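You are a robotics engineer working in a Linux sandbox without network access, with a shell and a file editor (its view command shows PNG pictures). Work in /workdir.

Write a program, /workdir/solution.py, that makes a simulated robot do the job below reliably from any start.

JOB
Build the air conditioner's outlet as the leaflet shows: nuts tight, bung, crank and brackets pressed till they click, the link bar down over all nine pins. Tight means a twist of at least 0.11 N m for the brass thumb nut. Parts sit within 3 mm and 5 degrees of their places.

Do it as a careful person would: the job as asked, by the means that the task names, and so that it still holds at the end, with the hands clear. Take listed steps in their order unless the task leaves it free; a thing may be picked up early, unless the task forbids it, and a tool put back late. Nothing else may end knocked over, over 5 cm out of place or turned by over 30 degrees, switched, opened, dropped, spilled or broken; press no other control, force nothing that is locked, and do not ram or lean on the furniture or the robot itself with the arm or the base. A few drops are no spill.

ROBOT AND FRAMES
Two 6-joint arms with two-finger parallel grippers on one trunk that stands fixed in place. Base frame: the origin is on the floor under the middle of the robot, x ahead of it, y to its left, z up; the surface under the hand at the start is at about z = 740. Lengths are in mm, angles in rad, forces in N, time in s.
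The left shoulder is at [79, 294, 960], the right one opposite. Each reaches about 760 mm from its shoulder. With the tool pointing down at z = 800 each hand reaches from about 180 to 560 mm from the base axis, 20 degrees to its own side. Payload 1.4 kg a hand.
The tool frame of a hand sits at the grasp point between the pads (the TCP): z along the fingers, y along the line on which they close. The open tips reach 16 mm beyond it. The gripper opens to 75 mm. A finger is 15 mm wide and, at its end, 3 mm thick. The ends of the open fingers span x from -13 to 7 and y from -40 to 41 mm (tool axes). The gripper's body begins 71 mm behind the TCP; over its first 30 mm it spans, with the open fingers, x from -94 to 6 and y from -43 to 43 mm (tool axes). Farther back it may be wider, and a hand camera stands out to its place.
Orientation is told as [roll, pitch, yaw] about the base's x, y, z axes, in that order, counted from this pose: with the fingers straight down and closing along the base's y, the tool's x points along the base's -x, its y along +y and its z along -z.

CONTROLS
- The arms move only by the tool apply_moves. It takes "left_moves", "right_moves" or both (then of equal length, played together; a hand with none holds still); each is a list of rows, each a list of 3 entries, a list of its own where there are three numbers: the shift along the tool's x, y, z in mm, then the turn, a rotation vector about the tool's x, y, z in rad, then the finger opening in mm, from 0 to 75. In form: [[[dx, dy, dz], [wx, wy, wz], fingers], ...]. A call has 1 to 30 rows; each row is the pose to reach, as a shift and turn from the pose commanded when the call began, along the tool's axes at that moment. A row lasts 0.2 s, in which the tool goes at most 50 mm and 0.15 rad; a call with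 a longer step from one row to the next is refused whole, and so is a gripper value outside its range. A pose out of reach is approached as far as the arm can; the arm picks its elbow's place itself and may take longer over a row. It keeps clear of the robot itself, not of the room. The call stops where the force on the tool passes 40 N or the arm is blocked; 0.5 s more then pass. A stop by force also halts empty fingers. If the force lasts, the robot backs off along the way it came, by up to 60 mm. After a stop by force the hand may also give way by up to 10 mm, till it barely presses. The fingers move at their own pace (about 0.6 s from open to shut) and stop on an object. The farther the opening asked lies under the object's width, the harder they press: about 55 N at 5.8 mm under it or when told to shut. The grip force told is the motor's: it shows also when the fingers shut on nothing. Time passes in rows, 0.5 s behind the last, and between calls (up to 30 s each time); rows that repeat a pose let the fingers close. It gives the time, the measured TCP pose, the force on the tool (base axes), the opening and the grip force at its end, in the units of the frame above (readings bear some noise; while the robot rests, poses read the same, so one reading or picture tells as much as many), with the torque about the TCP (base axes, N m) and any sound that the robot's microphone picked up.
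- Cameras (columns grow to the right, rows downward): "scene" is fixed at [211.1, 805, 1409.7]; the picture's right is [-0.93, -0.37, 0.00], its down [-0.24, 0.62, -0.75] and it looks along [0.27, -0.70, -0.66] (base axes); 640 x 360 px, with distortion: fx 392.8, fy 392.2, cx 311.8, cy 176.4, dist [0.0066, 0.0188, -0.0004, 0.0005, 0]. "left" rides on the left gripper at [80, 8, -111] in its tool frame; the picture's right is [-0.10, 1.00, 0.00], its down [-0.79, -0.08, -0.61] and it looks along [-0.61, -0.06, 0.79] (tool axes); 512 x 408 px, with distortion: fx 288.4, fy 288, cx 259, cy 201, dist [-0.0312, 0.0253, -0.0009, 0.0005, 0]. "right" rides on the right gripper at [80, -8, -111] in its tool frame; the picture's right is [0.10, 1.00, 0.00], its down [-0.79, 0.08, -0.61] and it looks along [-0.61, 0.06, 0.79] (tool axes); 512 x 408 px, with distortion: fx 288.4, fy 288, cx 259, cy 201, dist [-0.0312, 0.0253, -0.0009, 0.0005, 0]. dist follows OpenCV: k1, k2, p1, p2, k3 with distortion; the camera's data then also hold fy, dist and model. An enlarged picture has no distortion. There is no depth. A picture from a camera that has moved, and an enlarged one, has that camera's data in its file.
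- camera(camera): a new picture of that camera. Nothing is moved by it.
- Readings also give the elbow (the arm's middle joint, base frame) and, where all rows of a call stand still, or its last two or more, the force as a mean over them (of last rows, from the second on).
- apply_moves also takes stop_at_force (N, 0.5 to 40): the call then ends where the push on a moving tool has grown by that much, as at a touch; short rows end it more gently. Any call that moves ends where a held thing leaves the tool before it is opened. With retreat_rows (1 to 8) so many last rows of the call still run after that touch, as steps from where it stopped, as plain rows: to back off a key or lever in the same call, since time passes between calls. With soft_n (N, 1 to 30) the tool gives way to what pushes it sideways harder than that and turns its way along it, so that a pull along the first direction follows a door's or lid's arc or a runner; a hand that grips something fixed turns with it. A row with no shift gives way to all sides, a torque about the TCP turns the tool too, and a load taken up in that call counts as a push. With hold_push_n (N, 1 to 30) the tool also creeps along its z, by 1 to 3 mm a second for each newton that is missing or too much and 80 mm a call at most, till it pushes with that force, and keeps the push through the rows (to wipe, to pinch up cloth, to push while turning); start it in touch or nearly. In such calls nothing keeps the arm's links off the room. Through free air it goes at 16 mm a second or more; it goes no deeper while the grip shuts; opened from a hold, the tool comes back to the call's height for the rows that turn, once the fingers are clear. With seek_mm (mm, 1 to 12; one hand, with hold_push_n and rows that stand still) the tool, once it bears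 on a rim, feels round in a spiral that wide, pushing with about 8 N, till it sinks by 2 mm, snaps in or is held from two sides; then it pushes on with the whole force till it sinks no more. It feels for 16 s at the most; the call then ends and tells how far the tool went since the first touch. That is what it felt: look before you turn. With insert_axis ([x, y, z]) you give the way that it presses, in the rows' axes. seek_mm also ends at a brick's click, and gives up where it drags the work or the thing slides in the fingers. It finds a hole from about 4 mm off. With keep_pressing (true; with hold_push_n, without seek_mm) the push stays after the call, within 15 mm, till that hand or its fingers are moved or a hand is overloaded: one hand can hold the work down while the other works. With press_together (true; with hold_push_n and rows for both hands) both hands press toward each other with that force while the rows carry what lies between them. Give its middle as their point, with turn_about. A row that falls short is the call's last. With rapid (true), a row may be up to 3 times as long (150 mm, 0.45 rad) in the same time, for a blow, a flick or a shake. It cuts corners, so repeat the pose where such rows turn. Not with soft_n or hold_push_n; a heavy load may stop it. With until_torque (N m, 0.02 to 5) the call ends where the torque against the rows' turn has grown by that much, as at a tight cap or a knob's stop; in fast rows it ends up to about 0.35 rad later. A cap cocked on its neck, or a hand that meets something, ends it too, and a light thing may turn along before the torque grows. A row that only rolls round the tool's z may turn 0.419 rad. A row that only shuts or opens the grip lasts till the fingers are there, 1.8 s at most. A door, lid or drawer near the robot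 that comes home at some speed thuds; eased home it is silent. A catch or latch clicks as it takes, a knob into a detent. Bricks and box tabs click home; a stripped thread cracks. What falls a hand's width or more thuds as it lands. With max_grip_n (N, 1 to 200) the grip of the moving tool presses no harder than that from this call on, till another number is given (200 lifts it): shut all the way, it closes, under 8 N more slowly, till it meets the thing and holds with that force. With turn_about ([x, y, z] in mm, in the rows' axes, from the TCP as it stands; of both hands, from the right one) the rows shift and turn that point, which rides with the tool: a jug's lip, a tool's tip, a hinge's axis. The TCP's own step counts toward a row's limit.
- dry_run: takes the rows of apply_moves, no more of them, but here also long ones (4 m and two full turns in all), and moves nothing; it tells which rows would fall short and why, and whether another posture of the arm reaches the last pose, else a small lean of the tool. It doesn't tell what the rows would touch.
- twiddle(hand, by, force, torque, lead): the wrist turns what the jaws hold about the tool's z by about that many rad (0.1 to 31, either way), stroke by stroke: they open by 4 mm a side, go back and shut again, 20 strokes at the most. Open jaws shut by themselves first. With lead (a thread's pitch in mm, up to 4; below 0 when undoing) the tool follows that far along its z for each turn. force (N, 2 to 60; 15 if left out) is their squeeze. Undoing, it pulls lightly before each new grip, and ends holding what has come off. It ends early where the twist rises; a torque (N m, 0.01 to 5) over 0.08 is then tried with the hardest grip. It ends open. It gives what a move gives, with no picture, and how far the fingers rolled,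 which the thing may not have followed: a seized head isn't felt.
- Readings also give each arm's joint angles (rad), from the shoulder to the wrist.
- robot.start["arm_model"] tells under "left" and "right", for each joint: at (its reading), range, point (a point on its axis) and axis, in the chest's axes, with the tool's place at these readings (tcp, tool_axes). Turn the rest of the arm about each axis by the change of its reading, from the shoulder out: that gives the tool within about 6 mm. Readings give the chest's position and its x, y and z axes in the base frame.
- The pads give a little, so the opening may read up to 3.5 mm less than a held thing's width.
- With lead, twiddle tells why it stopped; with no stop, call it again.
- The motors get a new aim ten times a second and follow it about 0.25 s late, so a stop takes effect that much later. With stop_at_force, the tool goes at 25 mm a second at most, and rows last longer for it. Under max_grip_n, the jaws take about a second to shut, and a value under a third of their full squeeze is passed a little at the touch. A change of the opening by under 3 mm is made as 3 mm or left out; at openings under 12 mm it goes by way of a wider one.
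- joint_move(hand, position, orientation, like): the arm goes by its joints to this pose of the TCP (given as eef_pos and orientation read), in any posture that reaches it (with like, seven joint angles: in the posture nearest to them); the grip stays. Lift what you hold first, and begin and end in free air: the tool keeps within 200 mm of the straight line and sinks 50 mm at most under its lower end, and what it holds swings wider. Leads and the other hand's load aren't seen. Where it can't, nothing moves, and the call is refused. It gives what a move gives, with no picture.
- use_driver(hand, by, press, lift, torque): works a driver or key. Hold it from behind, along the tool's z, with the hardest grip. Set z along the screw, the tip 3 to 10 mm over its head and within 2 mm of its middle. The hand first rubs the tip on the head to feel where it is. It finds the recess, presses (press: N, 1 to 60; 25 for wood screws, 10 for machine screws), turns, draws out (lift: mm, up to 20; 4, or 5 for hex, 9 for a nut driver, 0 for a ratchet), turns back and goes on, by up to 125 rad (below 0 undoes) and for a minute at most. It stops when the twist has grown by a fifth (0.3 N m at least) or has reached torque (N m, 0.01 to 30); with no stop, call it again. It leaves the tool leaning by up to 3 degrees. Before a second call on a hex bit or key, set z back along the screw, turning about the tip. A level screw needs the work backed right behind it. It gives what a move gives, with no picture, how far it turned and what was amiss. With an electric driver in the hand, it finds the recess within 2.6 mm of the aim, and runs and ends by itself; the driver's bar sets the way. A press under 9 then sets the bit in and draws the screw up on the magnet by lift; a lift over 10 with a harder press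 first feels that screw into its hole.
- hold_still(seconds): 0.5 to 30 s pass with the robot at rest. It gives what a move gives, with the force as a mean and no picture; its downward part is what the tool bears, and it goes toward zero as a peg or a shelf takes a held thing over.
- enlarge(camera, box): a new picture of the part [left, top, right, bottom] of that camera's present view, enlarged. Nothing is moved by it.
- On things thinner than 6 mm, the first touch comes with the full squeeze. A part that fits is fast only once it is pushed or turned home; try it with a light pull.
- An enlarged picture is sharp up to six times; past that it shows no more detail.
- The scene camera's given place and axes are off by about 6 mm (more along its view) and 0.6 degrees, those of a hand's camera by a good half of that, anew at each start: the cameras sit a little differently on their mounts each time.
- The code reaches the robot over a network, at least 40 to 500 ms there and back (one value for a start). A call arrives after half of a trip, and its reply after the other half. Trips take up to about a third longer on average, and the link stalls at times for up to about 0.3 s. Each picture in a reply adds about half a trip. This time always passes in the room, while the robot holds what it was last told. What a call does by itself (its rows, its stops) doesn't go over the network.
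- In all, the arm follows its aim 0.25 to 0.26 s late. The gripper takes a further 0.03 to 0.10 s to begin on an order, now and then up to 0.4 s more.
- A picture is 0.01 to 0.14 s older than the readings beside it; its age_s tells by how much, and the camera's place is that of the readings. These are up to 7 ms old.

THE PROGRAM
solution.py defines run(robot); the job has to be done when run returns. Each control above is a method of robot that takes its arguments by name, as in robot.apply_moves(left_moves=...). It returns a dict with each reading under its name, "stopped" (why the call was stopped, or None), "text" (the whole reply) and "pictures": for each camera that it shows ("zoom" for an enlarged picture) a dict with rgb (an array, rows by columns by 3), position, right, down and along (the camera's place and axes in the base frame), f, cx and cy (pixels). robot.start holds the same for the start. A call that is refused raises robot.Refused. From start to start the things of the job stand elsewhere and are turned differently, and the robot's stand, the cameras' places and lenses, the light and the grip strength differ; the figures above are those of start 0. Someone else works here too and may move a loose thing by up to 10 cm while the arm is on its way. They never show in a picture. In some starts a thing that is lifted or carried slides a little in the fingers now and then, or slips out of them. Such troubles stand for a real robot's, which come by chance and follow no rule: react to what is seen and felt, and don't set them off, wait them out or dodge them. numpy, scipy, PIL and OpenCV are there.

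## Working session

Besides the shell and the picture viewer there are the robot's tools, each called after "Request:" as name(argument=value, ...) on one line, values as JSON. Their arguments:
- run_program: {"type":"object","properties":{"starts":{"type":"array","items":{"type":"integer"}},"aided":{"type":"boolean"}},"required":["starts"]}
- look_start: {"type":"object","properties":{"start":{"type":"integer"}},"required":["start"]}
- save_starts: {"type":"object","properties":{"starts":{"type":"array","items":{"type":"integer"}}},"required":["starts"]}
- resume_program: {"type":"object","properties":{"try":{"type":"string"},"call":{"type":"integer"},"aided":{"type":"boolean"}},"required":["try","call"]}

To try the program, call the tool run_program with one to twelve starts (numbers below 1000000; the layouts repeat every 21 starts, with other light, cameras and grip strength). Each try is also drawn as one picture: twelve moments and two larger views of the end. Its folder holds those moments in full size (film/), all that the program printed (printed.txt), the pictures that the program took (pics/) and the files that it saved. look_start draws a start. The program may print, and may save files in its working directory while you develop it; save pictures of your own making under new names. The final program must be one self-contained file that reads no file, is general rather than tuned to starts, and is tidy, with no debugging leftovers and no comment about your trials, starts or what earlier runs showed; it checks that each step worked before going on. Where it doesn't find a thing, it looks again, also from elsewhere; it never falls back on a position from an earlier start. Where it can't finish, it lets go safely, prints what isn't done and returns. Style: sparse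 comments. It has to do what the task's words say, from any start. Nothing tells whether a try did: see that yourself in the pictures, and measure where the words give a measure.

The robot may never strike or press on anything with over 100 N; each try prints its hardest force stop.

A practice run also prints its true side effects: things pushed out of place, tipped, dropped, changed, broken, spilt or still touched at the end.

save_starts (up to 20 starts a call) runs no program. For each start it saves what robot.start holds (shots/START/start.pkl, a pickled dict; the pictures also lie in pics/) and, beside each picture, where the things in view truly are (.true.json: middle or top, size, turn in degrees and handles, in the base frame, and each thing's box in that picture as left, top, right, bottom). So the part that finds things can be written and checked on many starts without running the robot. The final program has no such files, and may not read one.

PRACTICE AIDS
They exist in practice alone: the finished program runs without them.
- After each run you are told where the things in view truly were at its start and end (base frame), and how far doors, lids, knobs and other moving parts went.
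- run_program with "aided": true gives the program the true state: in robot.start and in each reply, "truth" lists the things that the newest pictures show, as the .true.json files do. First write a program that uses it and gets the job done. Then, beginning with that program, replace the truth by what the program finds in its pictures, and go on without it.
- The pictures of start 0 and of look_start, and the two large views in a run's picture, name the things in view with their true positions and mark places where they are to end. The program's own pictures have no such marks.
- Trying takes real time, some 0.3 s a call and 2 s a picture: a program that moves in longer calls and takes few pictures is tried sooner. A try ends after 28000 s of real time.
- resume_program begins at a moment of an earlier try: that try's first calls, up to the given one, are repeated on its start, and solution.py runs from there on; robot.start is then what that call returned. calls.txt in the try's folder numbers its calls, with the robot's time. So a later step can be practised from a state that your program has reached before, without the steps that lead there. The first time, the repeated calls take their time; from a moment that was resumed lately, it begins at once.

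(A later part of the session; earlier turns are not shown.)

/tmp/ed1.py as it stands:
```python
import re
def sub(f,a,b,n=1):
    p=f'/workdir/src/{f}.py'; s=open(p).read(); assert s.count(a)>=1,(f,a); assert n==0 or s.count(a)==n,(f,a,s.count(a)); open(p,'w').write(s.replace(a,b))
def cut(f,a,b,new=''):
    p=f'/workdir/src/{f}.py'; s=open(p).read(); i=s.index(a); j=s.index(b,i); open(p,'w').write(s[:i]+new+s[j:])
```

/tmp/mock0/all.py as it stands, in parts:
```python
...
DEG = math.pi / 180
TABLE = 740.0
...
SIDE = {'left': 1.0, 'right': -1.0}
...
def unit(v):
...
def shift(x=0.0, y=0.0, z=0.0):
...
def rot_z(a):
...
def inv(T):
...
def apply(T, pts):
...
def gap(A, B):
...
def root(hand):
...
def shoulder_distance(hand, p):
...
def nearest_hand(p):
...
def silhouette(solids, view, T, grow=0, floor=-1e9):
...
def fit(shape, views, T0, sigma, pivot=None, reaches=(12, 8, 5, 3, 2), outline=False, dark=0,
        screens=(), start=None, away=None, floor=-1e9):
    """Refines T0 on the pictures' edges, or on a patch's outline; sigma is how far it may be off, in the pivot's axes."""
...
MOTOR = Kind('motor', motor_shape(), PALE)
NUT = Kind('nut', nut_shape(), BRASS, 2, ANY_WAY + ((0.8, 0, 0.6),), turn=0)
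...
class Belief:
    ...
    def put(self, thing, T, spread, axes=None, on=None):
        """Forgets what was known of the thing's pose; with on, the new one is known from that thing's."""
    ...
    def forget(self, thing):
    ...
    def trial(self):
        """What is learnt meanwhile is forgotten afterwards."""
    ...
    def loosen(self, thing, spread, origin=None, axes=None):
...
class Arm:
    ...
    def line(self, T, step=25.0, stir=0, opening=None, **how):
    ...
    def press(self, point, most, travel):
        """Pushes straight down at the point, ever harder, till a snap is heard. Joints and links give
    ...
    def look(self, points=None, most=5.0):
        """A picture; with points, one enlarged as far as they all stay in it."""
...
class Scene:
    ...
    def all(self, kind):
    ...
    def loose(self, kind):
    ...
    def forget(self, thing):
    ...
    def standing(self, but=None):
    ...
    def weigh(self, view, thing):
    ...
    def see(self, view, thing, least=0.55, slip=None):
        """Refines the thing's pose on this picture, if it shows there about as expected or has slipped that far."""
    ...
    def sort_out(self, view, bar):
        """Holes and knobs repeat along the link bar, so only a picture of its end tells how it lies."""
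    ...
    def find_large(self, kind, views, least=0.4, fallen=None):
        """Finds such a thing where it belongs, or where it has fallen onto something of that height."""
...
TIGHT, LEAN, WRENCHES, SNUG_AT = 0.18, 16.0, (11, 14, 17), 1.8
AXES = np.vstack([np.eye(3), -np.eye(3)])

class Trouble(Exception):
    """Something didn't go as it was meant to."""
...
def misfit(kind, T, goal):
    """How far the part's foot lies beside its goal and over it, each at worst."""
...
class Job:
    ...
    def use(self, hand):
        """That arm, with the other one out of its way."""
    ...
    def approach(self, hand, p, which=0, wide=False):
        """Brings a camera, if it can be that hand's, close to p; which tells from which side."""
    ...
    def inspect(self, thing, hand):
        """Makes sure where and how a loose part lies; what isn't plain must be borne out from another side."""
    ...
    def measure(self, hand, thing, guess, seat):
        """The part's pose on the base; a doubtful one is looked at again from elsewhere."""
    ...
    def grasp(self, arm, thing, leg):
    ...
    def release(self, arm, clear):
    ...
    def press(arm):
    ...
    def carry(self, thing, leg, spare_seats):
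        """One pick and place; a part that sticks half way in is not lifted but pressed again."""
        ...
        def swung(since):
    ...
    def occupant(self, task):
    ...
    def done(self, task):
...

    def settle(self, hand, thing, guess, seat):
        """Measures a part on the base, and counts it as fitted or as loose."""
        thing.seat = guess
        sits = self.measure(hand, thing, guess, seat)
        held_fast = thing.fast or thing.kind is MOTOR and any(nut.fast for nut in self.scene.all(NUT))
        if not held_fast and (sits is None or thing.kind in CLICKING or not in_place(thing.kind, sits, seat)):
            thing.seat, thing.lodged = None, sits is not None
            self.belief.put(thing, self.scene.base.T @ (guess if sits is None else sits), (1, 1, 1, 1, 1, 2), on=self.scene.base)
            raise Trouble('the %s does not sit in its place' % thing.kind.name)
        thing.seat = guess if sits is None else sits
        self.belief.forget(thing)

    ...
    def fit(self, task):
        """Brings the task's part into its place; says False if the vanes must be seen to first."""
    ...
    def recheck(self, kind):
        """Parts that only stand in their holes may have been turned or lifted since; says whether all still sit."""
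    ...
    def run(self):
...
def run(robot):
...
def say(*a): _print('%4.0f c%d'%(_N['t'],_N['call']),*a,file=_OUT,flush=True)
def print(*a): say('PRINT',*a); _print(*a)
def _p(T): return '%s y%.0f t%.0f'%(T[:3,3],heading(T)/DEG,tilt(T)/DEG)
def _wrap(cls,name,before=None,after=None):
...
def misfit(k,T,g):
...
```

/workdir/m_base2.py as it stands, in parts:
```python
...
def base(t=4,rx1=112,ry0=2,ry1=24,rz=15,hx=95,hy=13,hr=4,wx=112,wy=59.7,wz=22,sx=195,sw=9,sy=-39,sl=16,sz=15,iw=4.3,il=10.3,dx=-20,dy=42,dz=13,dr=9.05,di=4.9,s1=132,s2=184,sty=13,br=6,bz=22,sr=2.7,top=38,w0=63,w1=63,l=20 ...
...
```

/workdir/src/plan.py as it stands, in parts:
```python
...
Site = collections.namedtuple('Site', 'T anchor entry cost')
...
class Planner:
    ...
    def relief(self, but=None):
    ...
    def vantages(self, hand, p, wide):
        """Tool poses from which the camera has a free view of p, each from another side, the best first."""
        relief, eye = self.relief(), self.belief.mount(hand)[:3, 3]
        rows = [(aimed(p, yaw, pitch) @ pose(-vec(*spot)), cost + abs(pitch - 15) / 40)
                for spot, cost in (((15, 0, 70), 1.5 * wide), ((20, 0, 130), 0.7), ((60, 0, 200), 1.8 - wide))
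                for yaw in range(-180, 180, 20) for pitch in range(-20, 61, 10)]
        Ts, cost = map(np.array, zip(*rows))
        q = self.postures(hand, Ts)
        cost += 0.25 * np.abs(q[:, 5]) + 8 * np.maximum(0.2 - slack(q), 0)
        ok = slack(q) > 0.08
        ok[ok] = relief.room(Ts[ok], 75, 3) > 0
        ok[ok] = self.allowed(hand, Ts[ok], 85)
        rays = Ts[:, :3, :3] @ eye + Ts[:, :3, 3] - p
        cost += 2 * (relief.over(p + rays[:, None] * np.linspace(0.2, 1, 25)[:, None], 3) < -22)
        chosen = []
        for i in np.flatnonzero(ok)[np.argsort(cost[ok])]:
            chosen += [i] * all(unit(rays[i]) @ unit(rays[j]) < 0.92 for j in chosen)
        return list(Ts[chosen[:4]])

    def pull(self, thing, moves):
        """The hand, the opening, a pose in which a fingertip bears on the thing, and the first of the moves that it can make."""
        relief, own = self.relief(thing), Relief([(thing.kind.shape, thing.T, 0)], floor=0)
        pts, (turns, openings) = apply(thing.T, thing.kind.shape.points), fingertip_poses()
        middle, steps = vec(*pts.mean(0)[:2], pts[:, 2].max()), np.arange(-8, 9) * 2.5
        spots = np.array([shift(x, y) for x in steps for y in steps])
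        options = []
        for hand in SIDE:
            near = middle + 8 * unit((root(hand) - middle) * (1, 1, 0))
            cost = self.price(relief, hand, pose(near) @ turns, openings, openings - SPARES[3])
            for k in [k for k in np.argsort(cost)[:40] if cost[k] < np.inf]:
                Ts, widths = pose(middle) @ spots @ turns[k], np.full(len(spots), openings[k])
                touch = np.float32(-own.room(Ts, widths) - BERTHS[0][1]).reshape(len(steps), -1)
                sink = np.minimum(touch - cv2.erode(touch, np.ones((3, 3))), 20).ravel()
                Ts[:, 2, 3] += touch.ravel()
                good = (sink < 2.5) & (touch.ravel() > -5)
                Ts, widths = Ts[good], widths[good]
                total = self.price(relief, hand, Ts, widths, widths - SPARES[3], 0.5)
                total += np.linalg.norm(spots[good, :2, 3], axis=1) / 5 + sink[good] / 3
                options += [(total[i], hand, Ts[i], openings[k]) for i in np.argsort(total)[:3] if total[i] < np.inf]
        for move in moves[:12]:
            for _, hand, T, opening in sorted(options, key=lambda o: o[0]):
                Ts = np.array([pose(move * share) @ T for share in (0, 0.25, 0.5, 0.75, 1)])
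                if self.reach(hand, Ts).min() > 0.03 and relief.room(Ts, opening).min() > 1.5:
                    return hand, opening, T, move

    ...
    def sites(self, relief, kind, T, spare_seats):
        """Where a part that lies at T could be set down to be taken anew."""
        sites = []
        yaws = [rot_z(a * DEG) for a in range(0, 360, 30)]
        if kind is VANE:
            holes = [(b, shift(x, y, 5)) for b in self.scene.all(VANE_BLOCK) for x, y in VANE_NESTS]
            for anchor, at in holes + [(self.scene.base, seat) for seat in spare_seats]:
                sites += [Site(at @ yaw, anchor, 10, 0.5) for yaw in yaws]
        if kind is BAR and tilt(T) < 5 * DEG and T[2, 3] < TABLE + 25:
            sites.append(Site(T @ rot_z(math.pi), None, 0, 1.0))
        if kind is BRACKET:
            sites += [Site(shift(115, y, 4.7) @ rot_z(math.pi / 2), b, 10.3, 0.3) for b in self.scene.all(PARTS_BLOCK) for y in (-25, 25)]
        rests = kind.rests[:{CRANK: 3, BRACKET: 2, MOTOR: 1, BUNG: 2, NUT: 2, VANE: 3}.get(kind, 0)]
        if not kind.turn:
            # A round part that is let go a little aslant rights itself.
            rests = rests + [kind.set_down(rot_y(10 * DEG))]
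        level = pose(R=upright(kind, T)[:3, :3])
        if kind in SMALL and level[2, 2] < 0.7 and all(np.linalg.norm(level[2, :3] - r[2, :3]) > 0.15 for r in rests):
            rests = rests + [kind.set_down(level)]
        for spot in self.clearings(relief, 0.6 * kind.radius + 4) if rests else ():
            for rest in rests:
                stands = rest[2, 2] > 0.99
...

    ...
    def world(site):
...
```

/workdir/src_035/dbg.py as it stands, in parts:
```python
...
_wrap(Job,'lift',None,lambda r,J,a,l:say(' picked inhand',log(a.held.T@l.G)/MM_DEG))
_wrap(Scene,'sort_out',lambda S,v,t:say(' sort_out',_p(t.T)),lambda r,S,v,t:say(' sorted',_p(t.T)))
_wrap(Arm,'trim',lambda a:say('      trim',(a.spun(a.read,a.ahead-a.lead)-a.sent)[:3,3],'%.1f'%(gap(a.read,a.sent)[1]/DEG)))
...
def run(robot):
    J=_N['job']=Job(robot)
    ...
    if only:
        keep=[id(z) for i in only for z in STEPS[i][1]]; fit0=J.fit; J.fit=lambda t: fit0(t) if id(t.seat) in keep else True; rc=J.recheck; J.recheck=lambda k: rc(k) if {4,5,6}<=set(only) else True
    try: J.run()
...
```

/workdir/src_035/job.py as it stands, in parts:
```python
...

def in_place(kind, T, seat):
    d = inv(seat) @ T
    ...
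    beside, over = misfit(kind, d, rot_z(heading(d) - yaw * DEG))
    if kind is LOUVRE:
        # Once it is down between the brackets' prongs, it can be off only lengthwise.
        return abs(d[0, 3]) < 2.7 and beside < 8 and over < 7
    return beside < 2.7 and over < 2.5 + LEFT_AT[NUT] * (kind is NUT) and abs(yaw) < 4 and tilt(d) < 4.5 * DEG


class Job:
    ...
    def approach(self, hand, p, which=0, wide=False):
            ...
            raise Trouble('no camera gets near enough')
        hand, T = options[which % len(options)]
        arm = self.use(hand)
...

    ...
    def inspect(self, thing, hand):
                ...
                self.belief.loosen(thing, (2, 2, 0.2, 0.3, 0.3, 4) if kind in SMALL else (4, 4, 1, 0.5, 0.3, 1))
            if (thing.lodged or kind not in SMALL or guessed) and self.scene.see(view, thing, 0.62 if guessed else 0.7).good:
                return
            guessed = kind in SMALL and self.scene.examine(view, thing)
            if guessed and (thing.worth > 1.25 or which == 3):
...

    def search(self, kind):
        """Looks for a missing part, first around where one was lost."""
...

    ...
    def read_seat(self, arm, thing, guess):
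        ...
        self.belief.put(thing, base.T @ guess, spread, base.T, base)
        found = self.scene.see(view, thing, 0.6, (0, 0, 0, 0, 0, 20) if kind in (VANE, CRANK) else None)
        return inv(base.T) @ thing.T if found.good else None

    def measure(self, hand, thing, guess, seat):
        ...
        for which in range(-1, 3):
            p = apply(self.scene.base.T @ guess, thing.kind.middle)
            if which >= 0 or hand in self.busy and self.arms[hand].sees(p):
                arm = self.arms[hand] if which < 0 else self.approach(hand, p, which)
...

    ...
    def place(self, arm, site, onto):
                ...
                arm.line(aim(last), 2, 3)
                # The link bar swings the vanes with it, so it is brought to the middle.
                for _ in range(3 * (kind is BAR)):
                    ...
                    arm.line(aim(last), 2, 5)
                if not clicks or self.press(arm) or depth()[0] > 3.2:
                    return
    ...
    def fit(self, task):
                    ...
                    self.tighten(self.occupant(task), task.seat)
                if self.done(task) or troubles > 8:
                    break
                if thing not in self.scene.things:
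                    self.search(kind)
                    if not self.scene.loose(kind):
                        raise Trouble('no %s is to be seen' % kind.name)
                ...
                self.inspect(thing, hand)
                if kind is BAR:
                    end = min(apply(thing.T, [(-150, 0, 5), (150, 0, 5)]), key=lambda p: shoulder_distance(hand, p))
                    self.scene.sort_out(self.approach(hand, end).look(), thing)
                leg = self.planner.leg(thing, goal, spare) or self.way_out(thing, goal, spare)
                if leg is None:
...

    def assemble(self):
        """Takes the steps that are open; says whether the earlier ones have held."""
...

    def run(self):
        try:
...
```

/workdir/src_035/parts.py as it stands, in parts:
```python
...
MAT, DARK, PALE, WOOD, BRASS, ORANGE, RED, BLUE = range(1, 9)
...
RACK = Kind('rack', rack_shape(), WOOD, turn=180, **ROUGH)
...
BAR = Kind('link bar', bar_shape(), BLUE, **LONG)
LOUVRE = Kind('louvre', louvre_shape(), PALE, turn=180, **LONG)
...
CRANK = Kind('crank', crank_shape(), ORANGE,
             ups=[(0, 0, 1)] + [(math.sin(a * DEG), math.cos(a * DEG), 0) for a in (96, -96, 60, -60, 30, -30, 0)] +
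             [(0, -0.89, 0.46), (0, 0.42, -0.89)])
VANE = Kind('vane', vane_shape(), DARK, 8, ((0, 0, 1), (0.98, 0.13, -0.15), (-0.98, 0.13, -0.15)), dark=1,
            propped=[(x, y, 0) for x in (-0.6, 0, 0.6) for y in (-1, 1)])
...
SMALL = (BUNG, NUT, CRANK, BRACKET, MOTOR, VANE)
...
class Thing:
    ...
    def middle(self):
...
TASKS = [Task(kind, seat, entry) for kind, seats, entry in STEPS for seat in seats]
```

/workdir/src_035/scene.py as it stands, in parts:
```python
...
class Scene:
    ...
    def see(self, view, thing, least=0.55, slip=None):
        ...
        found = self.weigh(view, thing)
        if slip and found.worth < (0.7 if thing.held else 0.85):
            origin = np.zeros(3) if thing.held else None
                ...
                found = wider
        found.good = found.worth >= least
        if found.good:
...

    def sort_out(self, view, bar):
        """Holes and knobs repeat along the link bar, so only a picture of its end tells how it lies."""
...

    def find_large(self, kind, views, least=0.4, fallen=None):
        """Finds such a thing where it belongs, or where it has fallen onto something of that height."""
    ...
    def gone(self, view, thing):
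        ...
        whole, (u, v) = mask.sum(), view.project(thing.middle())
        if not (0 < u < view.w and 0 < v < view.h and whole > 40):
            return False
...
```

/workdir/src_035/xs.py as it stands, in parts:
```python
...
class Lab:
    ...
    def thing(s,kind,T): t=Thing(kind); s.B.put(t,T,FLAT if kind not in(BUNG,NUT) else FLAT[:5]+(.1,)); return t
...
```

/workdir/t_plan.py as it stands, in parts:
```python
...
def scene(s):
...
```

View /workdir/runs/035_start93/film.png

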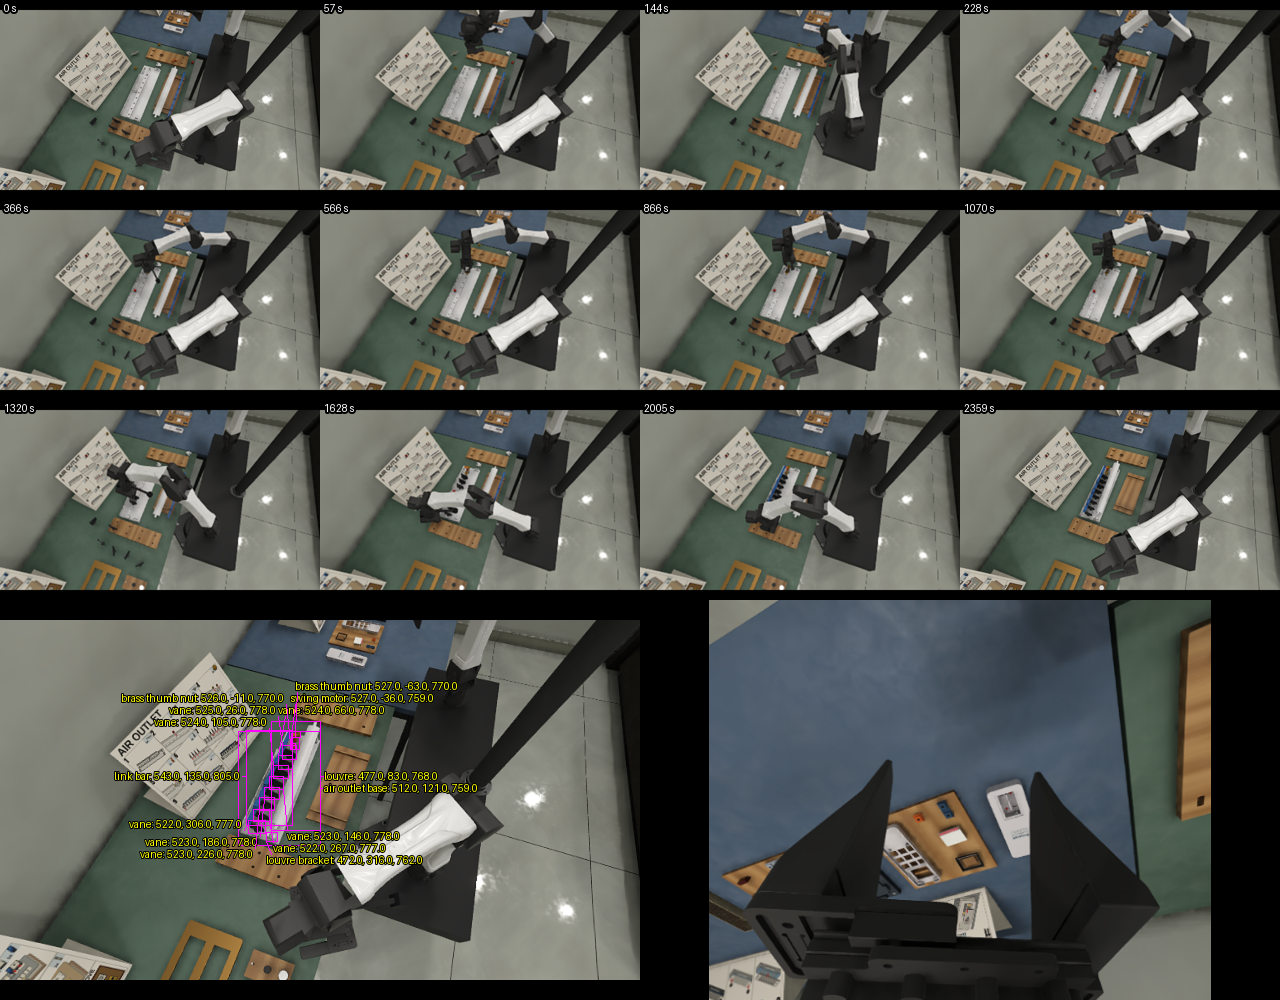

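```bash
cd /workdir; ./lg.sh 035_start88 'FIT link bar' 110 'misfit\|see base' | cut -c1-140; sed -n '/^def locate/,/^def [a-k]/p' src/see.py | head -60
```

```text
2261 c1057 FIT link bar [-13.5 30. 60.8] cpu331
2272 c1060 v385 see link bar 0.84/159 s1 [-1.7 1.1 -0.7 -0. -0.3 -0.1] 
2278 c1063 sort_out [334. -77.2 758.1] y-89 t0
2278 c1063 v386 see link bar 0.70/145 s1 [ 1.1 -0.4 -0.1 0. -0.3 -0.1] BAD
2278 c1063 sorted [334. -77.2 758.1] y-89 t0
2278 c1063 carry link bar right w14.0 cost3.4 from [333.3 -44.3 772.4] y-89 t10 to [ 478.6 -118.2 814.3] y89 t10 base
2285 c1066 v387 see link bar 1.00/131 s3 [-0.4 -0.1 0.1 0.1 0.1 0.3] 
2288 c1068 v388 see link bar 0.95/130 s0 [ 0.1 -0.1 0.2 -0. 0.1 0. ] 
2291 c1070 v389 see link bar 0.91/128 s1 [ 0.1 -0.3 0.2 -0. 0.1 0. ] 
2296 c1074 v390 held link bar 0.79/85 s8 [-1.4 0.1 3.2 -0.4 -5.3 0.2] 
2296 c1074 picked inhand [ 0.5 -0.2 0.4 -0.5 -5.1 -0. ]
2296 c1074 place w 13.0 57.4
2306 c1078 v392 held link bar 0.78/87 s1 [-0.2 -0. 0.2 -0.1 -0.2 -0.1] 
2306 c1078 at [-2.2 -0.7 35.8] [-0.6 -0.2 0.2] F [-1.2 -0.6 1.4]
2310 c1080 v393 held link bar 0.85/86 s2 [-0.3 -0. 0.4 -0.2 -0.6 -0.1] 
2310 c1080 at [-0.1 -1.4 13.8] [-1. -0.1 -0.1] F [1. 0.3 0.2]
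2313 c1082 v394 held link bar 0.81/87 s1 [-0.2 -0.1 0.2 -0.1 -0.2 -0. ] 
2313 c1082 at [-2.3 1. 7.8] [-0. 0.1 0.1] F [-3.3 -2.4 6.7]
2316 c1084 v395 held link bar 0.81/88 s1 [-0.2 -0.1 0.2 -0.1 -0.2 -0. ] 
2316 c1084 at [-2.4 0.9 7.5] [0.1 0.1 0.1] F [-0.9 -2.3 9.5]
2324 c1089 v397 held link bar 0.81/87 s1 [-0.2 -0.1 0.2 -0.1 -0.2 -0. ] 
2324 c1089 at [ 0.1 1. 15.9] [ 0.1 -0.2 0.3] F [ 3.3 0.1 -0.6]
2333 c1092 v398 held link bar 0.84/87 s1 [-0.3 -0.1 0.4 -0. -0.5 -0. ] 
2333 c1092 at [-0.1 0.7 7.4] [-0.4 -0.2 -0.1] F [-0.1 -1.5 5.8]
2336 c1094 v399 held link bar 0.82/87 s1 [-0.3 -0.1 0.4 -0.1 -0.4 -0. ] 
2336 c1094 at [-0.8 2. 7.2] [ 0.2 -0. 0.1] F [0.1 0.3 9.4]
2344 c1099 v401 held link bar 0.79/87 s1 [-0.2 -0.1 0.3 -0.1 -0.3 -0. ] 
2344 c1099 at [-0.8 2.8 19.2] [ 0.4 -0.1 0.2] F [-0.8 -0.3 4.5]
2347 c1101 v402 held link bar 0.80/87 s1 [-0.3 -0. 0.4 -0.1 -0.4 -0. ] 
2347 c1101 at [-1. 2.4 19.1] [ 0.2 -0.1 0.3] F [-1.6 0.3 4.7]
2350 c1103 v403 held link bar 0.81/87 s1 [-0.3 -0. 0.4 -0.1 -0.4 0. ] 
2350 c1103 at [-1. 2.7 19. ] [0.2 0.1 0.2] F [1. 1.1 5.9]
2359 c1106 v404 held link bar 0.95/89 s5 [-2.1 0.3 8. -0.5 -3.8 -0.1] 
2359 c1106 at [-4.7 8.5 9.5] [-1.1 0.9 -0. ] F [-1.7 -1.3 15.7]
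2367 c1111 v406 held link bar 0.93/89 s4 [-2. 0.2 7.6 -0.5 -3.9 -0.2] 
2367 c1111 at [-0.3 6.9 12.8] [-1.8 -0.4 0.6] F [-3.1 -0.3 1.9]
2370 c1113 v407 held link bar 0.97/89 s1 [-0. 0. 0.4 -0. 0.8 -0.1] 
2370 c1113 at [-1. -2.5 11. ] [-0.2 -0. -0.3] F [-3.8 -0.2 0.7]
2373 c1115 v408 held link bar 0.96/89 s0 [-0. 0. 0.1 -0. 0.3 -0. ] 
2373 c1115 at [ 0.1 -2.4 12.4] [-0.3 0. -0.1] F [-2. -0.2 0.8]
2382 c1118 v409 held link bar 0.95/90 s0 [-0. 0. 0.1 0. 0.1 -0. ] 
2382 c1118 at [ 0.4 -0.7 2.7] [-0.2 -0. -0.2] F [-1.1 0.4 1.9]
2385 c1120 v410 held link bar 0.96/90 s0 [-0. -0. 0.1 0. 0.2 -0. ] 
2385 c1120 at [ 0.7 -0.8 1.5] [-0.2 -0.2 -0.2] F [-1.1 -0.4 3.6]
2387 c1122 v411 held link bar 0.96/90 s0 [-0. -0. 0.1 0. 0.1 -0. ] 
2387 c1122 at [ 0. -0.6 1.2] [-0.2 -0.2 -0. ] F [ 2.3 -0.5 4.3]
2390 c1124 v412 held link bar 0.95/90 s0 [-0. -0. 0.1 0. 0.1 -0. ] 
2390 c1124 at [ 0.1 -1.4 1.2] [-0.1 -0.2 -0. ] F [-3.1 -1.2 4.1]
2392 c1125 placed F [ 2.7 -0.8 3.4]
2392 c1125 release w 13.0
2396 c1129 v414 see link bar 0.99/136 s3 [ 1.6 1.1 2.2 0. -0.8 0.4] 
2396 c1129 measure link bar [-12.5 28.4 62.9] [-0.8 -0. 0.4] ray [ 0.2 -0.2 10. ] base [511.4 -72.5] 89.5
2402 c1132 v416 see link bar 0.87/215 s3 [ 1.4 0.4 1.1 -0.3 -1.2 0.4] 
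2402 c1132 measure link bar [-13.1 28.7 61.9] [-1.2 0.2 0.4] ray [-1.8 4.6 8.7] base [511. -71.4] 89.4
2402 c1132 FITTED link bar base [511. -71.4 739.1] y89 t0
2402 c1132 FIT bracket [-195. -39. 4.7] cpu342
2410 c1135 v417 see parts block 0.99/120 s2 [ 0.7 0.7 -0.1 -0. -0.1 0.1] 
2410 c1136 v418 see bracket 1.00/110 s12 [-0. 0.1 0.7 -2.8 -0.4 -0. ] 
2410 c1136 examine bracket True [ 494.2 -353.7 744. ] y-7 t1 w1.43
2410 c1136 carry bracket right w30.0 cost3.7 from [ 494.2 -353.2 780.5] y173 t1 to [ 547.7 -266.6 780.4] y-91 t0 base
2414 c1138 v419 see bracket 0.93/121 s7 [-0.3 -2. 0.4 -1.1 -0.4 0.3] 
2418 c1140 v420 see bracket 0.97/132 s12 [ 0.6 -0.5 1.3 -2.1 -0.4 -0.1] 
2421 c1142 v421 see bracket 0.93/150 s7 [-1. -0.3 -0.2 -1.6 0.2 -0.2] 
2428 c1147 v422 held bracket 0.90/121 s3 [-0.1 -0.7 -0.7 1.7 0.2 0.2] 
2428 c1147 picked inhand [ 0.2 0.1 -0.8 1.2 -0. 0.1]
2428 c1147 place w 29.4 57.3
2435 c1151 v424 held bracket 0.86/90 s1 [ 0. 0.1 -0.3 0.4 0. 0.1] 
2435 c1151 at [-0.2 0.3 36.1] [-0. -0.3 -0. ] F [-3.7 0. -0.8]
2439 c1153 v425 held bracket 0.86/97 s0 [0.1 0. 0. 0.3 0.3 0. ] 
2439 c1153 at [ 0.4 -0.4 13.5] [-0.3 -0.1 0.1] F [ 1.4 -0.4 0.3]
2442 c1155 v426 held bracket 0.84/100 s1 [-0. 0. -0.3 0.2 -0.4 -0.1] 
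2442 c1155 at [ 0.6 -0.2 8. ] [0. 0.1 0.1] F [2.9 0.8 5.1]
2445 c1157 v427 held bracket 0.73/102 s0 [ 0.1 0. -0.2 0.2 -0.1 0. ] 
2445 c1157 at [ 0.1 -0.3 2.5] [-0.1 0.2 0.1] F [-2.8 -0.2 -0.6]
2448 c1159 ! r F [5.5 0.5 2.6] M [0.03, -0.04, -0.01] z780.2 w 29.4
2449 c1160 ! r F [-5.7 -0.5 6.7] M [-0.03, -0.01, 0.02] z778.8 w 29.4
2450 c1161 ! r F [ 5.9 1.2 11.1] M [-0.04, -0.07, 0.01] z778.4 w 29.4
2451 c1162 ! r F [ 4. 0. 14.8] M [0.0, -0.05, -0.01] z777.7 w 29.4
2452 c1163 ! r F [-4. -1. 16.9] M [-0.1, -0.09, 0.02] z777.1 w 29.4
2453 c1164 ! r F [ 2.5 0.4 19.8] M [-0.05, -0.07, 0.03] z776.8 w 29.1
2454 c1165 ! r F [ 1.7 0.2 22.7] M [-0.07, -0.12, 0.03] z775.9 w 29.1
2455 c1166 ! r F [-4. -1.9 25.2] M [-0.19, -0.64, 0.1] z774.1 w 29.1 heard: snap
2456 c1167 ! r F [-4.2 -0.8 16. ] M [-0.07, -0.43, 0.11] z776.2 w 29.4
2457 c1168 ! r F [4.1 1. 8.9] M [-0.01, -0.44, -0.04] z777.9 w 29.4
2458 c1169 ! r F [6.4 2.5 4.4] M [0.04, -0.43, 0.0] z778.6 w 29.4
2459 c1170 ! r F [2.7 0.3 3.6] M [0.09, -0.31, -0.04] z778.6 w 29.4
2460 c1171 ! r F [3.7 0.9 1.7] M [0.01, -0.22, -0.09] z779.2 w 29.4
2460 c1171 placed F [3.7 0.9 1.7]
2460 c1171 release w 29.4
2464 c1175 v429 see bracket 0.88/112 s1 [ 0.4 -1. 0.8 -0.9 -0.5 -0.1] 
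2464 c1175 measure bracket [-195.6 -39.3 4.9] [-0.4 0.8 -0.1] ray [-4. -0.2 9.1] base [511.6 -71.8] 89.5
2464 c1175 FITTED bracket base [511.6 -71.8 739. ] y89 t0
2464 c1175 FIT bracket [195. -39. 4.7] cpu347
2473 c1179 v431 see bracket 0.88/118 s0 [ 0.4 -0. -0.6 0.5 -0.4 0. ] 
2473 c1179 examine bracket True [ 660.9 -440.5 745.8] y-135 t90 w1.45
2473 c1179 carry bracket right w35.0 cost21.2 from [ 650.2 -420. 756.9] y166 t45 to [456.4 218.9 772.2] y-120 t45 table
2495 c1181 v432 see bracket 0.92/119 s0 [-0.7 -0.2 -0. 0.1 0.1 -0. ] 
2498 c1183 v433 see bracket 0.83/120 s0 [-0.1 0.4 -0. 0.1 0.1 0. ] 
2501 c1185 v434 see bracket 0.80/115 s1 [-0.1 0.1 -0.4 -0.1 0.3 0.1] 
2507 c1189 v435 held bracket 0.96/104 s3 [-0.3 0.2 0.2 -1.8 0.3 -1.5] 
2507 c1189 picked inhand [ 0. -0.3 -0.2 -1.3 0.4 -1.6]
2507 c1189 place w 33.5 57.1
2516 c1192 v436 held bracket 1.00/79 s1 [ 0. 0. -0.1 -0.6 -0.2 -0.1] 
2516 c1192 at [-0.1 0.6 23.7] [0.2 0.2 0.2] F [-8. -8.5 2.4]
2519 c1194 v437 held bracket 0.86/98 s1 [-0. 0. 0.1 -0.6 0. -0.2] 
2519 c1194 at [-1.2 -1.3 6.1] [0. 0.4 0.4] F [ 3.6 4.9 -1.9]
2522 c1195 placed F [-3.4 -3.7 1.5]
2522 c1195 release w 33.5
2529 c1200 v438 see vane block 0.98/157 s5 [-2.4 0.8 0.4 0.1 0.1 0.2] 
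2529 c1201 v439 see bracket 0.99/79 s0 [-0. -0.1 0.6 0.2 0.1 0. ] 
def locate(shape, view, T, cov, pivot, tint=None, **how):
    """Like fit, but searches as far as cov allows; tint marks the pixels of the shape's colour."""
    def edges(T):
        return edge_points(shape, view, T, how.get('outline', False), how.get('screens', ()))

    def worth(found):
        share = 1.0
        if tint is not None:
            k, uv, n, length, contour = edges(found.T)
            if contour.any():
                inner = (uv - 2.5 * n)[None, contour]
                share = 0.5 + 0.5 * np.average(sample(tint.astype(np.float32), inner)[0], weights=length[contour] + 1e-6)
        return found.score * found.amount ** 0.3 * share

    best, most = Fit(T, cov, 0.0, 0.0), 0.0
    draws = np.random.default_rng(0).standard_normal((4, 6)) @ np.linalg.cholesky(cov).T
    for draw in [np.zeros(6)] + [s * d for d in draws for s in (1, -1)]:
        guess = T @ pivot @ exp(draw) @ inv(pivot)
        k, uv, n, length, contour = edges(guess)
        if len(k) < 8:
            break
        C = inv(view.T) @ guess @ pivot
        pts = apply(inv(pivot), shape.points[k])
        A = np.stack([(view.pixels(apply(C @ exp(d), pts)) - uv) / d.sum() for d in np.diag(0.01 * MM_DEG)], 2)
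        mean = A.mean(0)
        spread = mean @ cov @ mean.T + np.eye(2)
        rest = math.sqrt(np.einsum('pik,kl,pil->p', A - mean, cov, A - mean).mean())
        reach = min(max(2.0 * rest + 2.5, 4.0), 22.0)
        reaches = [reach] + [r for r in (15, 10, 7, 4.5) if r < 0.8 * reach] + [3, 2]
        shifts = []
        if spread.trace() > 4:
            shifts = slides(view, uv, n, length * np.where(contour | shape.rim[k], 1, 0.4), spread, min(1 + 0.6 * rest, 6))
        for d in shifts + [np.zeros(2)] * all(np.hypot(*d) > 3 for d in shifts):
            start = guess @ pivot @ exp(cov @ mean.T @ np.linalg.solve(spread, d)) @ inv(pivot)
            found = fit(shape, [view], T, cov, pivot, reaches, start=start, **how)
            found.worth = worth(found)
            if found.worth > most:
                best, most = found, found.worth
        if best.score > 0.88 or rest < 3:
            break
    return best
```

```bash
cd /workdir; cat > /tmp/p1.py <<'E'
exec(open('/tmp/ed1.py').read())
# vantages / approach
sub('plan',"((60, 0, 200), 1.8 - wide))","((0, 0, 200), 1.8 - wide))")
cut('job',"        options = []\n        for hand in sorted(SIDE, key=lambda h: h != hand):\n            if len(options) <= which:","        hand, T = options[which % len(options)]",
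'''        options, hands = [], sorted(SIDE, key=lambda h: h != hand)
        for short in range(0, 400, 60):
            for hand in hands:
                if len(options) <= which:
                    near = p + short * unit((root(hand) - p) * (1, 1, 0))
                    options += [(hand, T) for T in self.planner.vantages(hand, near, wide)]
            if options:
                break
        else:
            raise Trouble('no camera gets near enough')
''')
sub('scene',"if not (0 < u < view.w and 0 < v < view.h and whole > 40):","if not (0 < u < view.w and 0 < v < view.h and whole > 40 and gap(view.T, thing.T)[0] < 480):")
# wider in-hand search for long parts
cut('scene',"        if slip and found.worth < (0.7 if thing.held else 0.85):","        found.good = found.worth >= least",
'''        wary = thing.held and thing.kind in SMALL
        doubtful, better = (0.7, 0.1) if wary else (0.9, 0.05) if thing.held else (0.85, 0.1)
        if slip and found.worth < doubtful:
            origin = np.zeros(3) if thing.held else None
            with self.belief.trial():
                self.belief.loosen(thing, slip, origin)
                wider = self.weigh(view, thing)
            # The farther a small part is to have moved in the fingers, the more of its edges must speak for that.
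            gain = 1.12 + 0.03 * wider.surprise + 0.01 * np.linalg.norm(wider.update[2][3:]) / DEG if wary else thing.held
            if wider.worth > max(found.worth + better, least, 0.6) and wider.worth * wider.amount > gain * found.worth * found.amount:
                self.belief.loosen(thing, slip, origin)
                found = wider
''')
cut('scene',"    def sort_out(self, view, bar):","    def find_large(",
'''    def sort_out(self, view, thing):
        """A long part looks alike all along, so only a picture of its end tells how it lies; says whether it lay as thought."""
        kind, spread = thing.kind, (5, 2, 1, 0.5, 0.3, 0.5)

        def worth(T):
            with self.belief.trial():
                self.belief.put(thing, T, spread, T)
                found = self.weigh(view, thing)
                shown, blue = (mask & ~view.blocked for mask in (silhouette(kind.shape.solids, view, found.T), view.colours == BLUE))
            return found.worth + ((shown & blue).sum() / max((shown | blue).sum(), 1) if kind is BAR else 0.3)

        poses = [thing.T @ shift(x) @ rot_z(yaw * DEG) for yaw in (0, 180)[:kind.turn // 180] for x in sorted(range(-120, 121, 10), key=abs)]
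        worths = np.array([worth(T) for T in poses])
        self.worths = worths
        as_thought = worths.max() < max(worths[0] + 0.04, 1.0)
        if not as_thought:
            self.belief.put(thing, poses[np.argmax(worths > worths.max() - 0.02)], spread, thing.T)
        return as_thought

''')
sub('job','''def in_place(kind, T, seat):''','''def near_end(kind, T, hand):
    ends = apply(T, [(side * (kind.high[0] - 30), 0, 5) for side in (1, -1)])
    return min(ends, key=lambda p: shoulder_distance(hand, p))


def in_place(kind, T, seat):''')
sub('job',"return abs(d[0, 3]) < 2.7 and beside < 8 and over < 7","return abs(d[0, 3]) < 4.5 and beside < 8 and over < 7")
sub('job','''            if (thing.lodged or kind not in SMALL or guessed) and self.scene.see(view, thing, 0.62 if guessed else 0.7).good:
                return
''','''            if (thing.lodged or kind not in SMALL or guessed) and self.scene.see(view, thing, 0.62 if guessed else 0.7).good:
                return kind in SMALL or self.find_end(thing, hand)
''')
sub('job','''    def search(self, kind):''','''    def find_end(self, thing, hand):
        for _ in range(3):
            view = self.approach(hand, near_end(thing.kind, thing.T, hand)).look()
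            as_thought = self.scene.sort_out(view, thing)
            self.scene.see(view, thing, 0.7)
            if as_thought:
                return

    def search(self, kind):''')
cut('job',"                if kind is BAR:\n                    end = min(","                leg = self.planner.leg(thing, goal, spare) or")
sub('job','''        found = self.scene.see(view, thing, 0.6, (0, 0, 0, 0, 0, 20) if kind in (VANE, CRANK) else None)
''','''        if kind is LOUVRE:
            self.scene.sort_out(view, thing)
        found = self.scene.see(view, thing, 0.6, (0, 0, 0, 0, 0, 20) if kind in (VANE, CRANK) else None)
''')
sub('job','''            p = apply(self.scene.base.T @ guess, thing.kind.middle)
''','''            T = self.scene.base.T @ guess
            p = near_end(LOUVRE, T, hand) if thing.kind is LOUVRE else apply(T, thing.kind.middle)
''')
# no centring loop
cut('job',"                # The link bar swings the vanes with it","                if not clicks or self.press(arm)")
# bar sites on the rack
sub('plan','''            sites.append(Site(T @ rot_z(math.pi), None, 0, 1.0))
''','''            sites.append(Site(T @ rot_z(math.pi), None, 0, 1.0))
        elif kind is BAR:
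            sites += [Site(rack.T @ shift(0, y, RACK.high[2]) @ yaw, None, 0, 1.0)
                      for rack in self.scene.all(RACK) for y in (-42, 42) for yaw in yaws[::6]]
''')
sub('job','''                if self.done(task) or troubles > 8:
                    break
''','''                if self.done(task) or troubles > 8:
                    break
                if kind is VANE:
                    self.uncover()
''')
cut('job',"    def assemble(self):","    def run(self):",
'''    def uncover(self):
        """No vane is lifted while the link bar lies on them: it goes back on its rack first."""
        for bar in [t for t in self.scene.standing() if t.kind is BAR and t.middle()[2] > TABLE + 55]:
            bar.seat, bar.lodged = None, True
            self.belief.put(bar, bar.T, (2, 2, 2, 1, 1, 1), on=self.scene.base)
            self.inspect(bar, nearest_hand(bar.middle()))
            sites = self.planner.sites(self.planner.relief(bar), BAR, bar.T, ())
            legs = [leg for leg in (self.planner.leg(bar, site, detours=False, give=1.5) for site in sites) if leg]
            if not legs:
                raise Trouble('the link bar cannot be taken off')
            self.carry(bar, min(legs, key=lambda leg: leg.cost), ())

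    def turn_back(self, vane, task):
        """Turns a vane straight while its pin stays in the link bar."""
        goal = Site(task.seat, self.scene.base, task.entry, 0)
        leg = self.planner.leg(vane, goal, detours=False)
        if leg is None:
            raise Trouble('no grip reaches the vane')
        arm = self.use(leg.hand)
        self.grasp(arm, vane, leg)
        arm.line(self.planner.world(goal) @ inv(vane.T), 1.5, 6)
        self.release(arm, leg.last_clear)

    def align(self, trusting):
        """Says whether each vane's pin is in the link bar, and turns back those that have been swung."""
        for task in [t for t in TASKS if t.kind is VANE]:
            vane = self.occupant(task)
            for tries in range(3):
                sits = self.measure(self.busy[0], vane, vane.seat, task.seat)
                if sits is None and trusting or sits is not None and in_place(VANE, sits, task.seat):
                    break
                vane.seat, vane.lodged = None, sits is not None
                if sits is None or misfit(VANE, sits, task.seat)[0] > 6 or misfit(VANE, sits, task.seat)[1] > 3:
                    return False
                try:
                    self.turn_back(vane, task)
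                except Trouble as trouble:
                    print('again:', trouble)
                vane.seat = task.seat
            vane.seat = vane.seat if sits is None else sits
            self.belief.forget(vane)
        return True

    def assemble(self):
        """Takes the steps that are open; says whether the earlier ones have held."""
        for task in [t for t in TASKS if not self.done(t)]:
            if task.kind is BAR and not self.recheck(VANE) or not self.fit(task) or task.kind is BAR and not self.align(False):
                return False
        return self.recheck(BAR) and self.align(True)

''')
sub('dbg',"_wrap(Scene,'sort_out',lambda S,v,t:say(' sort_out',_p(t.T)),lambda r,S,v,t:say(' sorted',_p(t.T)))",
"""_wrap(Scene,'sort_out',lambda S,v,t:say(' sort_out',_p(t.T)),lambda r,S,v,t:say(' sorted',r,_p(t.T),(S.worths.reshape(-1,25)[:,np.argsort(sorted(range(-120,121,10),key=abs))]*100).astype(int).tolist()))
_wrap(Job,'turn_back',lambda *a:say(' turn_back'))
_wrap(Job,'align',lambda *a:say('ALIGN'),lambda r,*a:say('ALIGNED',r))""")
sub('dbg',"J.recheck=lambda k: rc(k) if {4,5,6}<=set(only) else True","J.recheck=lambda k: rc(k) if {4,5,6}<=set(only) else True; al=J.align; J.align=lambda k: al(k) if {4,5,6}<=set(only) else True")
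E
python /tmp/p1.py && ./mk.sh "" && grep -n "def vane_shape" -A14 src/parts.py; cat src/e2.py
```

```text
29:def vane_shape():
30-    blade = np.array([[21.3, 12.1], [21.3, 55.6], [1.9, 55.6], [-22.8, 43.7], [-24.85, 39.5], [-24.85, 19.2],
31-                      [-19.9, 12.1]])
32-    return Shape([turned([(2.7, 0), (3.88, 1.3), (3.88, 9.85)]), rod(9, 9.85, 11.85), moved(ACROSS, slab(blade, -1.24, 1.24)),
33-                  rod(4.6, 52.4, 55.8, (0, 17)), turned([(2.18, 55.8), (2.18, 64.1), (0.5, 67)], (0, 17))], step=1.2)
34-
35-
36-def crank_shape():
37-    return Shape([rod(6.5, 0, 35), block(-4.7, 4.7, 0, 21.6, 29.2, 34.99, 4),
38-                  turned([(2.2, 35), (2.2, 43), (0.6, 46)], (0, 17))], step=1)
39-
40-
41-def bracket_shape():
42-    tenon = [level(oblong(d - 4, 4 - d, d - 10, 10 - d), z) for d, z in ((1.35, 0), (0, 1.3), (0, 10.25))]
43-    prongs = [[level(oblong(d - 5.9, 5.9 - d, y + d - 4.8, y + 4.8 - d), z) for d, z in ((0, 22.2), (0, 32.9), (2.1, 35))]

def EXPERIMENT(J,mode):
    _N['limit']=330
    rng=np.random.default_rng(int(abs(J.arms['left'].read[0,3])*10))
    choose0=J.choose
    def choose(kind,goal):
        L=[t for t in J.scene.loose(kind) if t.T[2,2]<.9]
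        return (L[0],nearest_hand(L[0].middle())) if L and kind is VANE else choose0(kind,goal)
    J.choose=choose
    def lie():
        J.use(None); J.survey(True); J.make_room()
        if 'B' in mode:
            for task in [t for t in TASKS if t.kind is BRACKET]:
                try: J.fit(task)
                except Trouble as e: print('GAVE UP',e)
        for task in [t for t in TASKS if t.kind is VANE][:3]:
            try:
                goal=Site(task.seat,J.scene.base,task.entry,0)
                t,hand=choose0(VANE,goal); J.inspect(t,hand); leg=J.planner.leg(t,goal); arm=J.use(leg.hand); p0=t.middle(); J.grasp(arm,t,leg); J.lift(arm,leg)
                rel=J.planner.relief(); best=None
                for _ in range(3000):
                    p=p0+rng.normal(size=3)*(70,70,0); fl=float(rel.height[rel.cells(p)])
                    if fl>TABLE+16 or J.scene.inside(p)<70: continue
                    T=shift(*p[:2],fl+3)@rot_z(rng.uniform(0,6.3))@VANE.set_down(rot_y(rng.choice([-1,1])*35*DEG))
                    if rel.height[rel.cells(p+level(np.vstack([circle(r,16) for r in (15,30,45)]),0))].max()>fl+(16 if 'R' in mode else 1): continue
                    A=(T@inv(t.T))[None]
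                    if J.planner.reach(arm.hand,A)[0]>.1 and rel.room(A,30,1)[0]>0 and A[0,2,2]<-.6 and J.planner.allowed(arm.hand,A,30)[0]: best=A[0]; break
                J.travel(arm,raised(best,30)); J.go(arm,best,8,2); J.release(arm,12); J.scene.forget(t); J.lost[VANE].append(vec(*p[:2],TABLE)); say('LAID',p,fl)
                J.search(VANE); say('FOUND',[_p(t.T) for t in J.scene.loose(VANE) if t.T[2,2]<.9])
                J.fit(task)
            except Trouble as e: print('GAVE UP',e)
        J.use(None)
    J.run=lie
```

```bash
cd /workdir; cat > /tmp/p2.py <<'E'
exec(open('/tmp/ed1.py').read())
cut('job',"    def align(self, trusting):","    def run(self):",
'''    def align(self, trusting):
        """Says whether each vane's pin is in the link bar, and turns back the vanes that have been swung."""
        for task in [t for t in TASKS if t.kind is VANE]:
            vane = self.occupant(task)
            for _ in range(3):
                try:
                    if vane.seat is None:
                        self.turn_back(vane, task)
                    self.settle(self.busy[0], vane, task.seat, task.seat, trusting)
                    break
                except Trouble as trouble:
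                    print('again:', trouble)
                    if not vane.lodged or gap(vane.T @ VANE_PIN, self.scene.base.T @ task.seat @ VANE_PIN)[0] > 5.5:
                        break
            if not self.done(task):
                return False
        return True

    def assemble(self):
        """Takes the steps that are open; says whether the earlier ones have held."""
        for task in (t for t in TASKS if not self.done(t)):
            bar = task.kind is BAR
            if bar and not self.recheck(VANE) or not self.fit(task) or bar and not self.align(False):
                return False
        return self.recheck(BAR) and self.align(True)

''')
sub('job','''    def settle(self, hand, thing, guess, seat):
        """Measures a part on the base, and counts it as fitted or as loose."""''','''    def settle(self, hand, thing, guess, seat, trusting=False):
        """Measures a part on the base, and counts it as fitted or as loose; one that doesn't show may be trusted to sit."""''')
sub('job','''        held_fast = thing.fast or thing.kind is MOTOR and any(nut.fast for nut in self.scene.all(NUT))
        if not held_fast and''','''        sure = thing.fast or thing.kind is MOTOR and any(nut.fast for nut in self.scene.all(NUT)) or trusting and sits is None
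        if not sure and''')
sub('job',"AXES = np.vstack","VANE_PIN = shift(0, 17, 58)\nAXES = np.vstack")
E
python /tmp/p2.py && ./mk.sh "" && sed -n 1,200p mock.py | grep -n "only\|steps\|sys.argv" ; (timeout 560 python mock.py 0 "[4,5,6,8]" > /tmp/m0.log 2>&1; tail -5 /tmp/m0.log; grep -n "ALIGN\|sorted\|PRINT\|Error\|Trace" /tmp/mock0/out.txt | cut -c1-260)
```

```text
1:"""python mock.py start [steps] [trouble]: crude stand-in for the robot, to shake out logic errors"""
4:START=int(sys.argv[1]); STEPSEL=eval(sys.argv[2]) if len(sys.argv)>2 else None; TROUBLE=float(sys.argv[3]) if len(sys.argv)>3 else 0
5:sys.argv=sys.argv[:1]
467: 466 c358  sorted True [305.5  62.2 758.3] y-94 t1 [[92, 92, 96, 117, 117, 117, 108, 131, 131, 132, 131, 184, 184, 184, 147, 139, 139, 140, 120, 143, 143, 143, 111, 106, 106], [84, 98, 98, 97, 104, 134, 134, 121, 123, 143, 143, 148, 159, 168, 168, 167, 131
501: 496 c382 ALIGN
557: 509 c406 ALIGNED True
564: 516 c412  sorted True [378.5  56.8 758. ] y86 t1 [[102, 103, 105, 105, 108, 109, 109, 109, 110, 111, 114, 130, 130, 130, 107, 99, 102, 93, 91, 90, 86, 86, 86, 88, 87]]
601: 550 c438  sorted True [479.4  40.7 766.9] y93 t0 [[105, 106, 107, 107, 108, 109, 110, 110, 111, 111, 115, 126, 126, 126, 114, 115, 102, 109, 110, 109, 107, 106, 105, 103, 100]]
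620: 552 c443 PRINT again: the link bar does not sit in its place
683: 580 c478  sorted True [547.6  57.8 801.1] y-87 t1 [[83, 83, 102, 103, 102, 101, 117, 119, 118, 127, 142, 181, 181, 182, 133, 132, 130, 122, 116, 120, 135, 135, 98, 98, 100], [86, 87, 88, 96, 122, 122, 123, 117, 115, 124, 140, 148, 155, 162, 161, 141, 128,
736: 634 c519 PRINT again: the link bar does not sit in its place
749: 642 c527 PRINT again: the vane does not sit in its place
762: 650 c535 PRINT again: the vane does not sit in its place
811: 667 c558 PRINT again: the link bar is not where it seemed to be
986: 818 c684  sorted True [541.   58.3 758. ] y-87 t1 [[49, 48, 57, 56, 67, 66, 67, 69, 79, 79, 83, 122, 122, 110, 107, 82, 80, 80, 76, 65, 63, 80, 79, 67, 50], [55, 53, 55, 58, 64, 67, 78, 79, 82, 81, 90, 114, 114, 103, 101, 90, 82, 81, 82, 72, 76, 86, 97, 7
990: 818 c684 PRINT again: no grip reaches the link bar and its place
1047: 837 c712  sorted True [541.   58.5 758.6] y-87 t1 [[48, 49, 57, 56, 69, 67, 67, 68, 78, 79, 91, 123, 123, 111, 107, 84, 74, 77, 78, 77, 64, 75, 77, 67, 70], [54, 52, 54, 56, 62, 68, 80, 80, 81, 81, 92, 115, 113, 104, 103, 91, 86, 78, 83, 86, 80, 82, 88, 
1051: 837 c712 PRINT again: no grip reaches the link bar and its place
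1108: 855 c740  sorted True [540.9  58.5 758.7] y-87 t1 [[49, 49, 57, 57, 68, 66, 68, 68, 77, 78, 87, 122, 122, 109, 107, 83, 75, 76, 73, 75, 62, 78, 79, 67, 69], [54, 54, 54, 56, 64, 67, 79, 79, 79, 82, 90, 112, 112, 100, 102, 90, 85, 76, 81, 84, 78, 78, 87, 
1112: 855 c740 PRINT again: no grip reaches the link bar and its place
```

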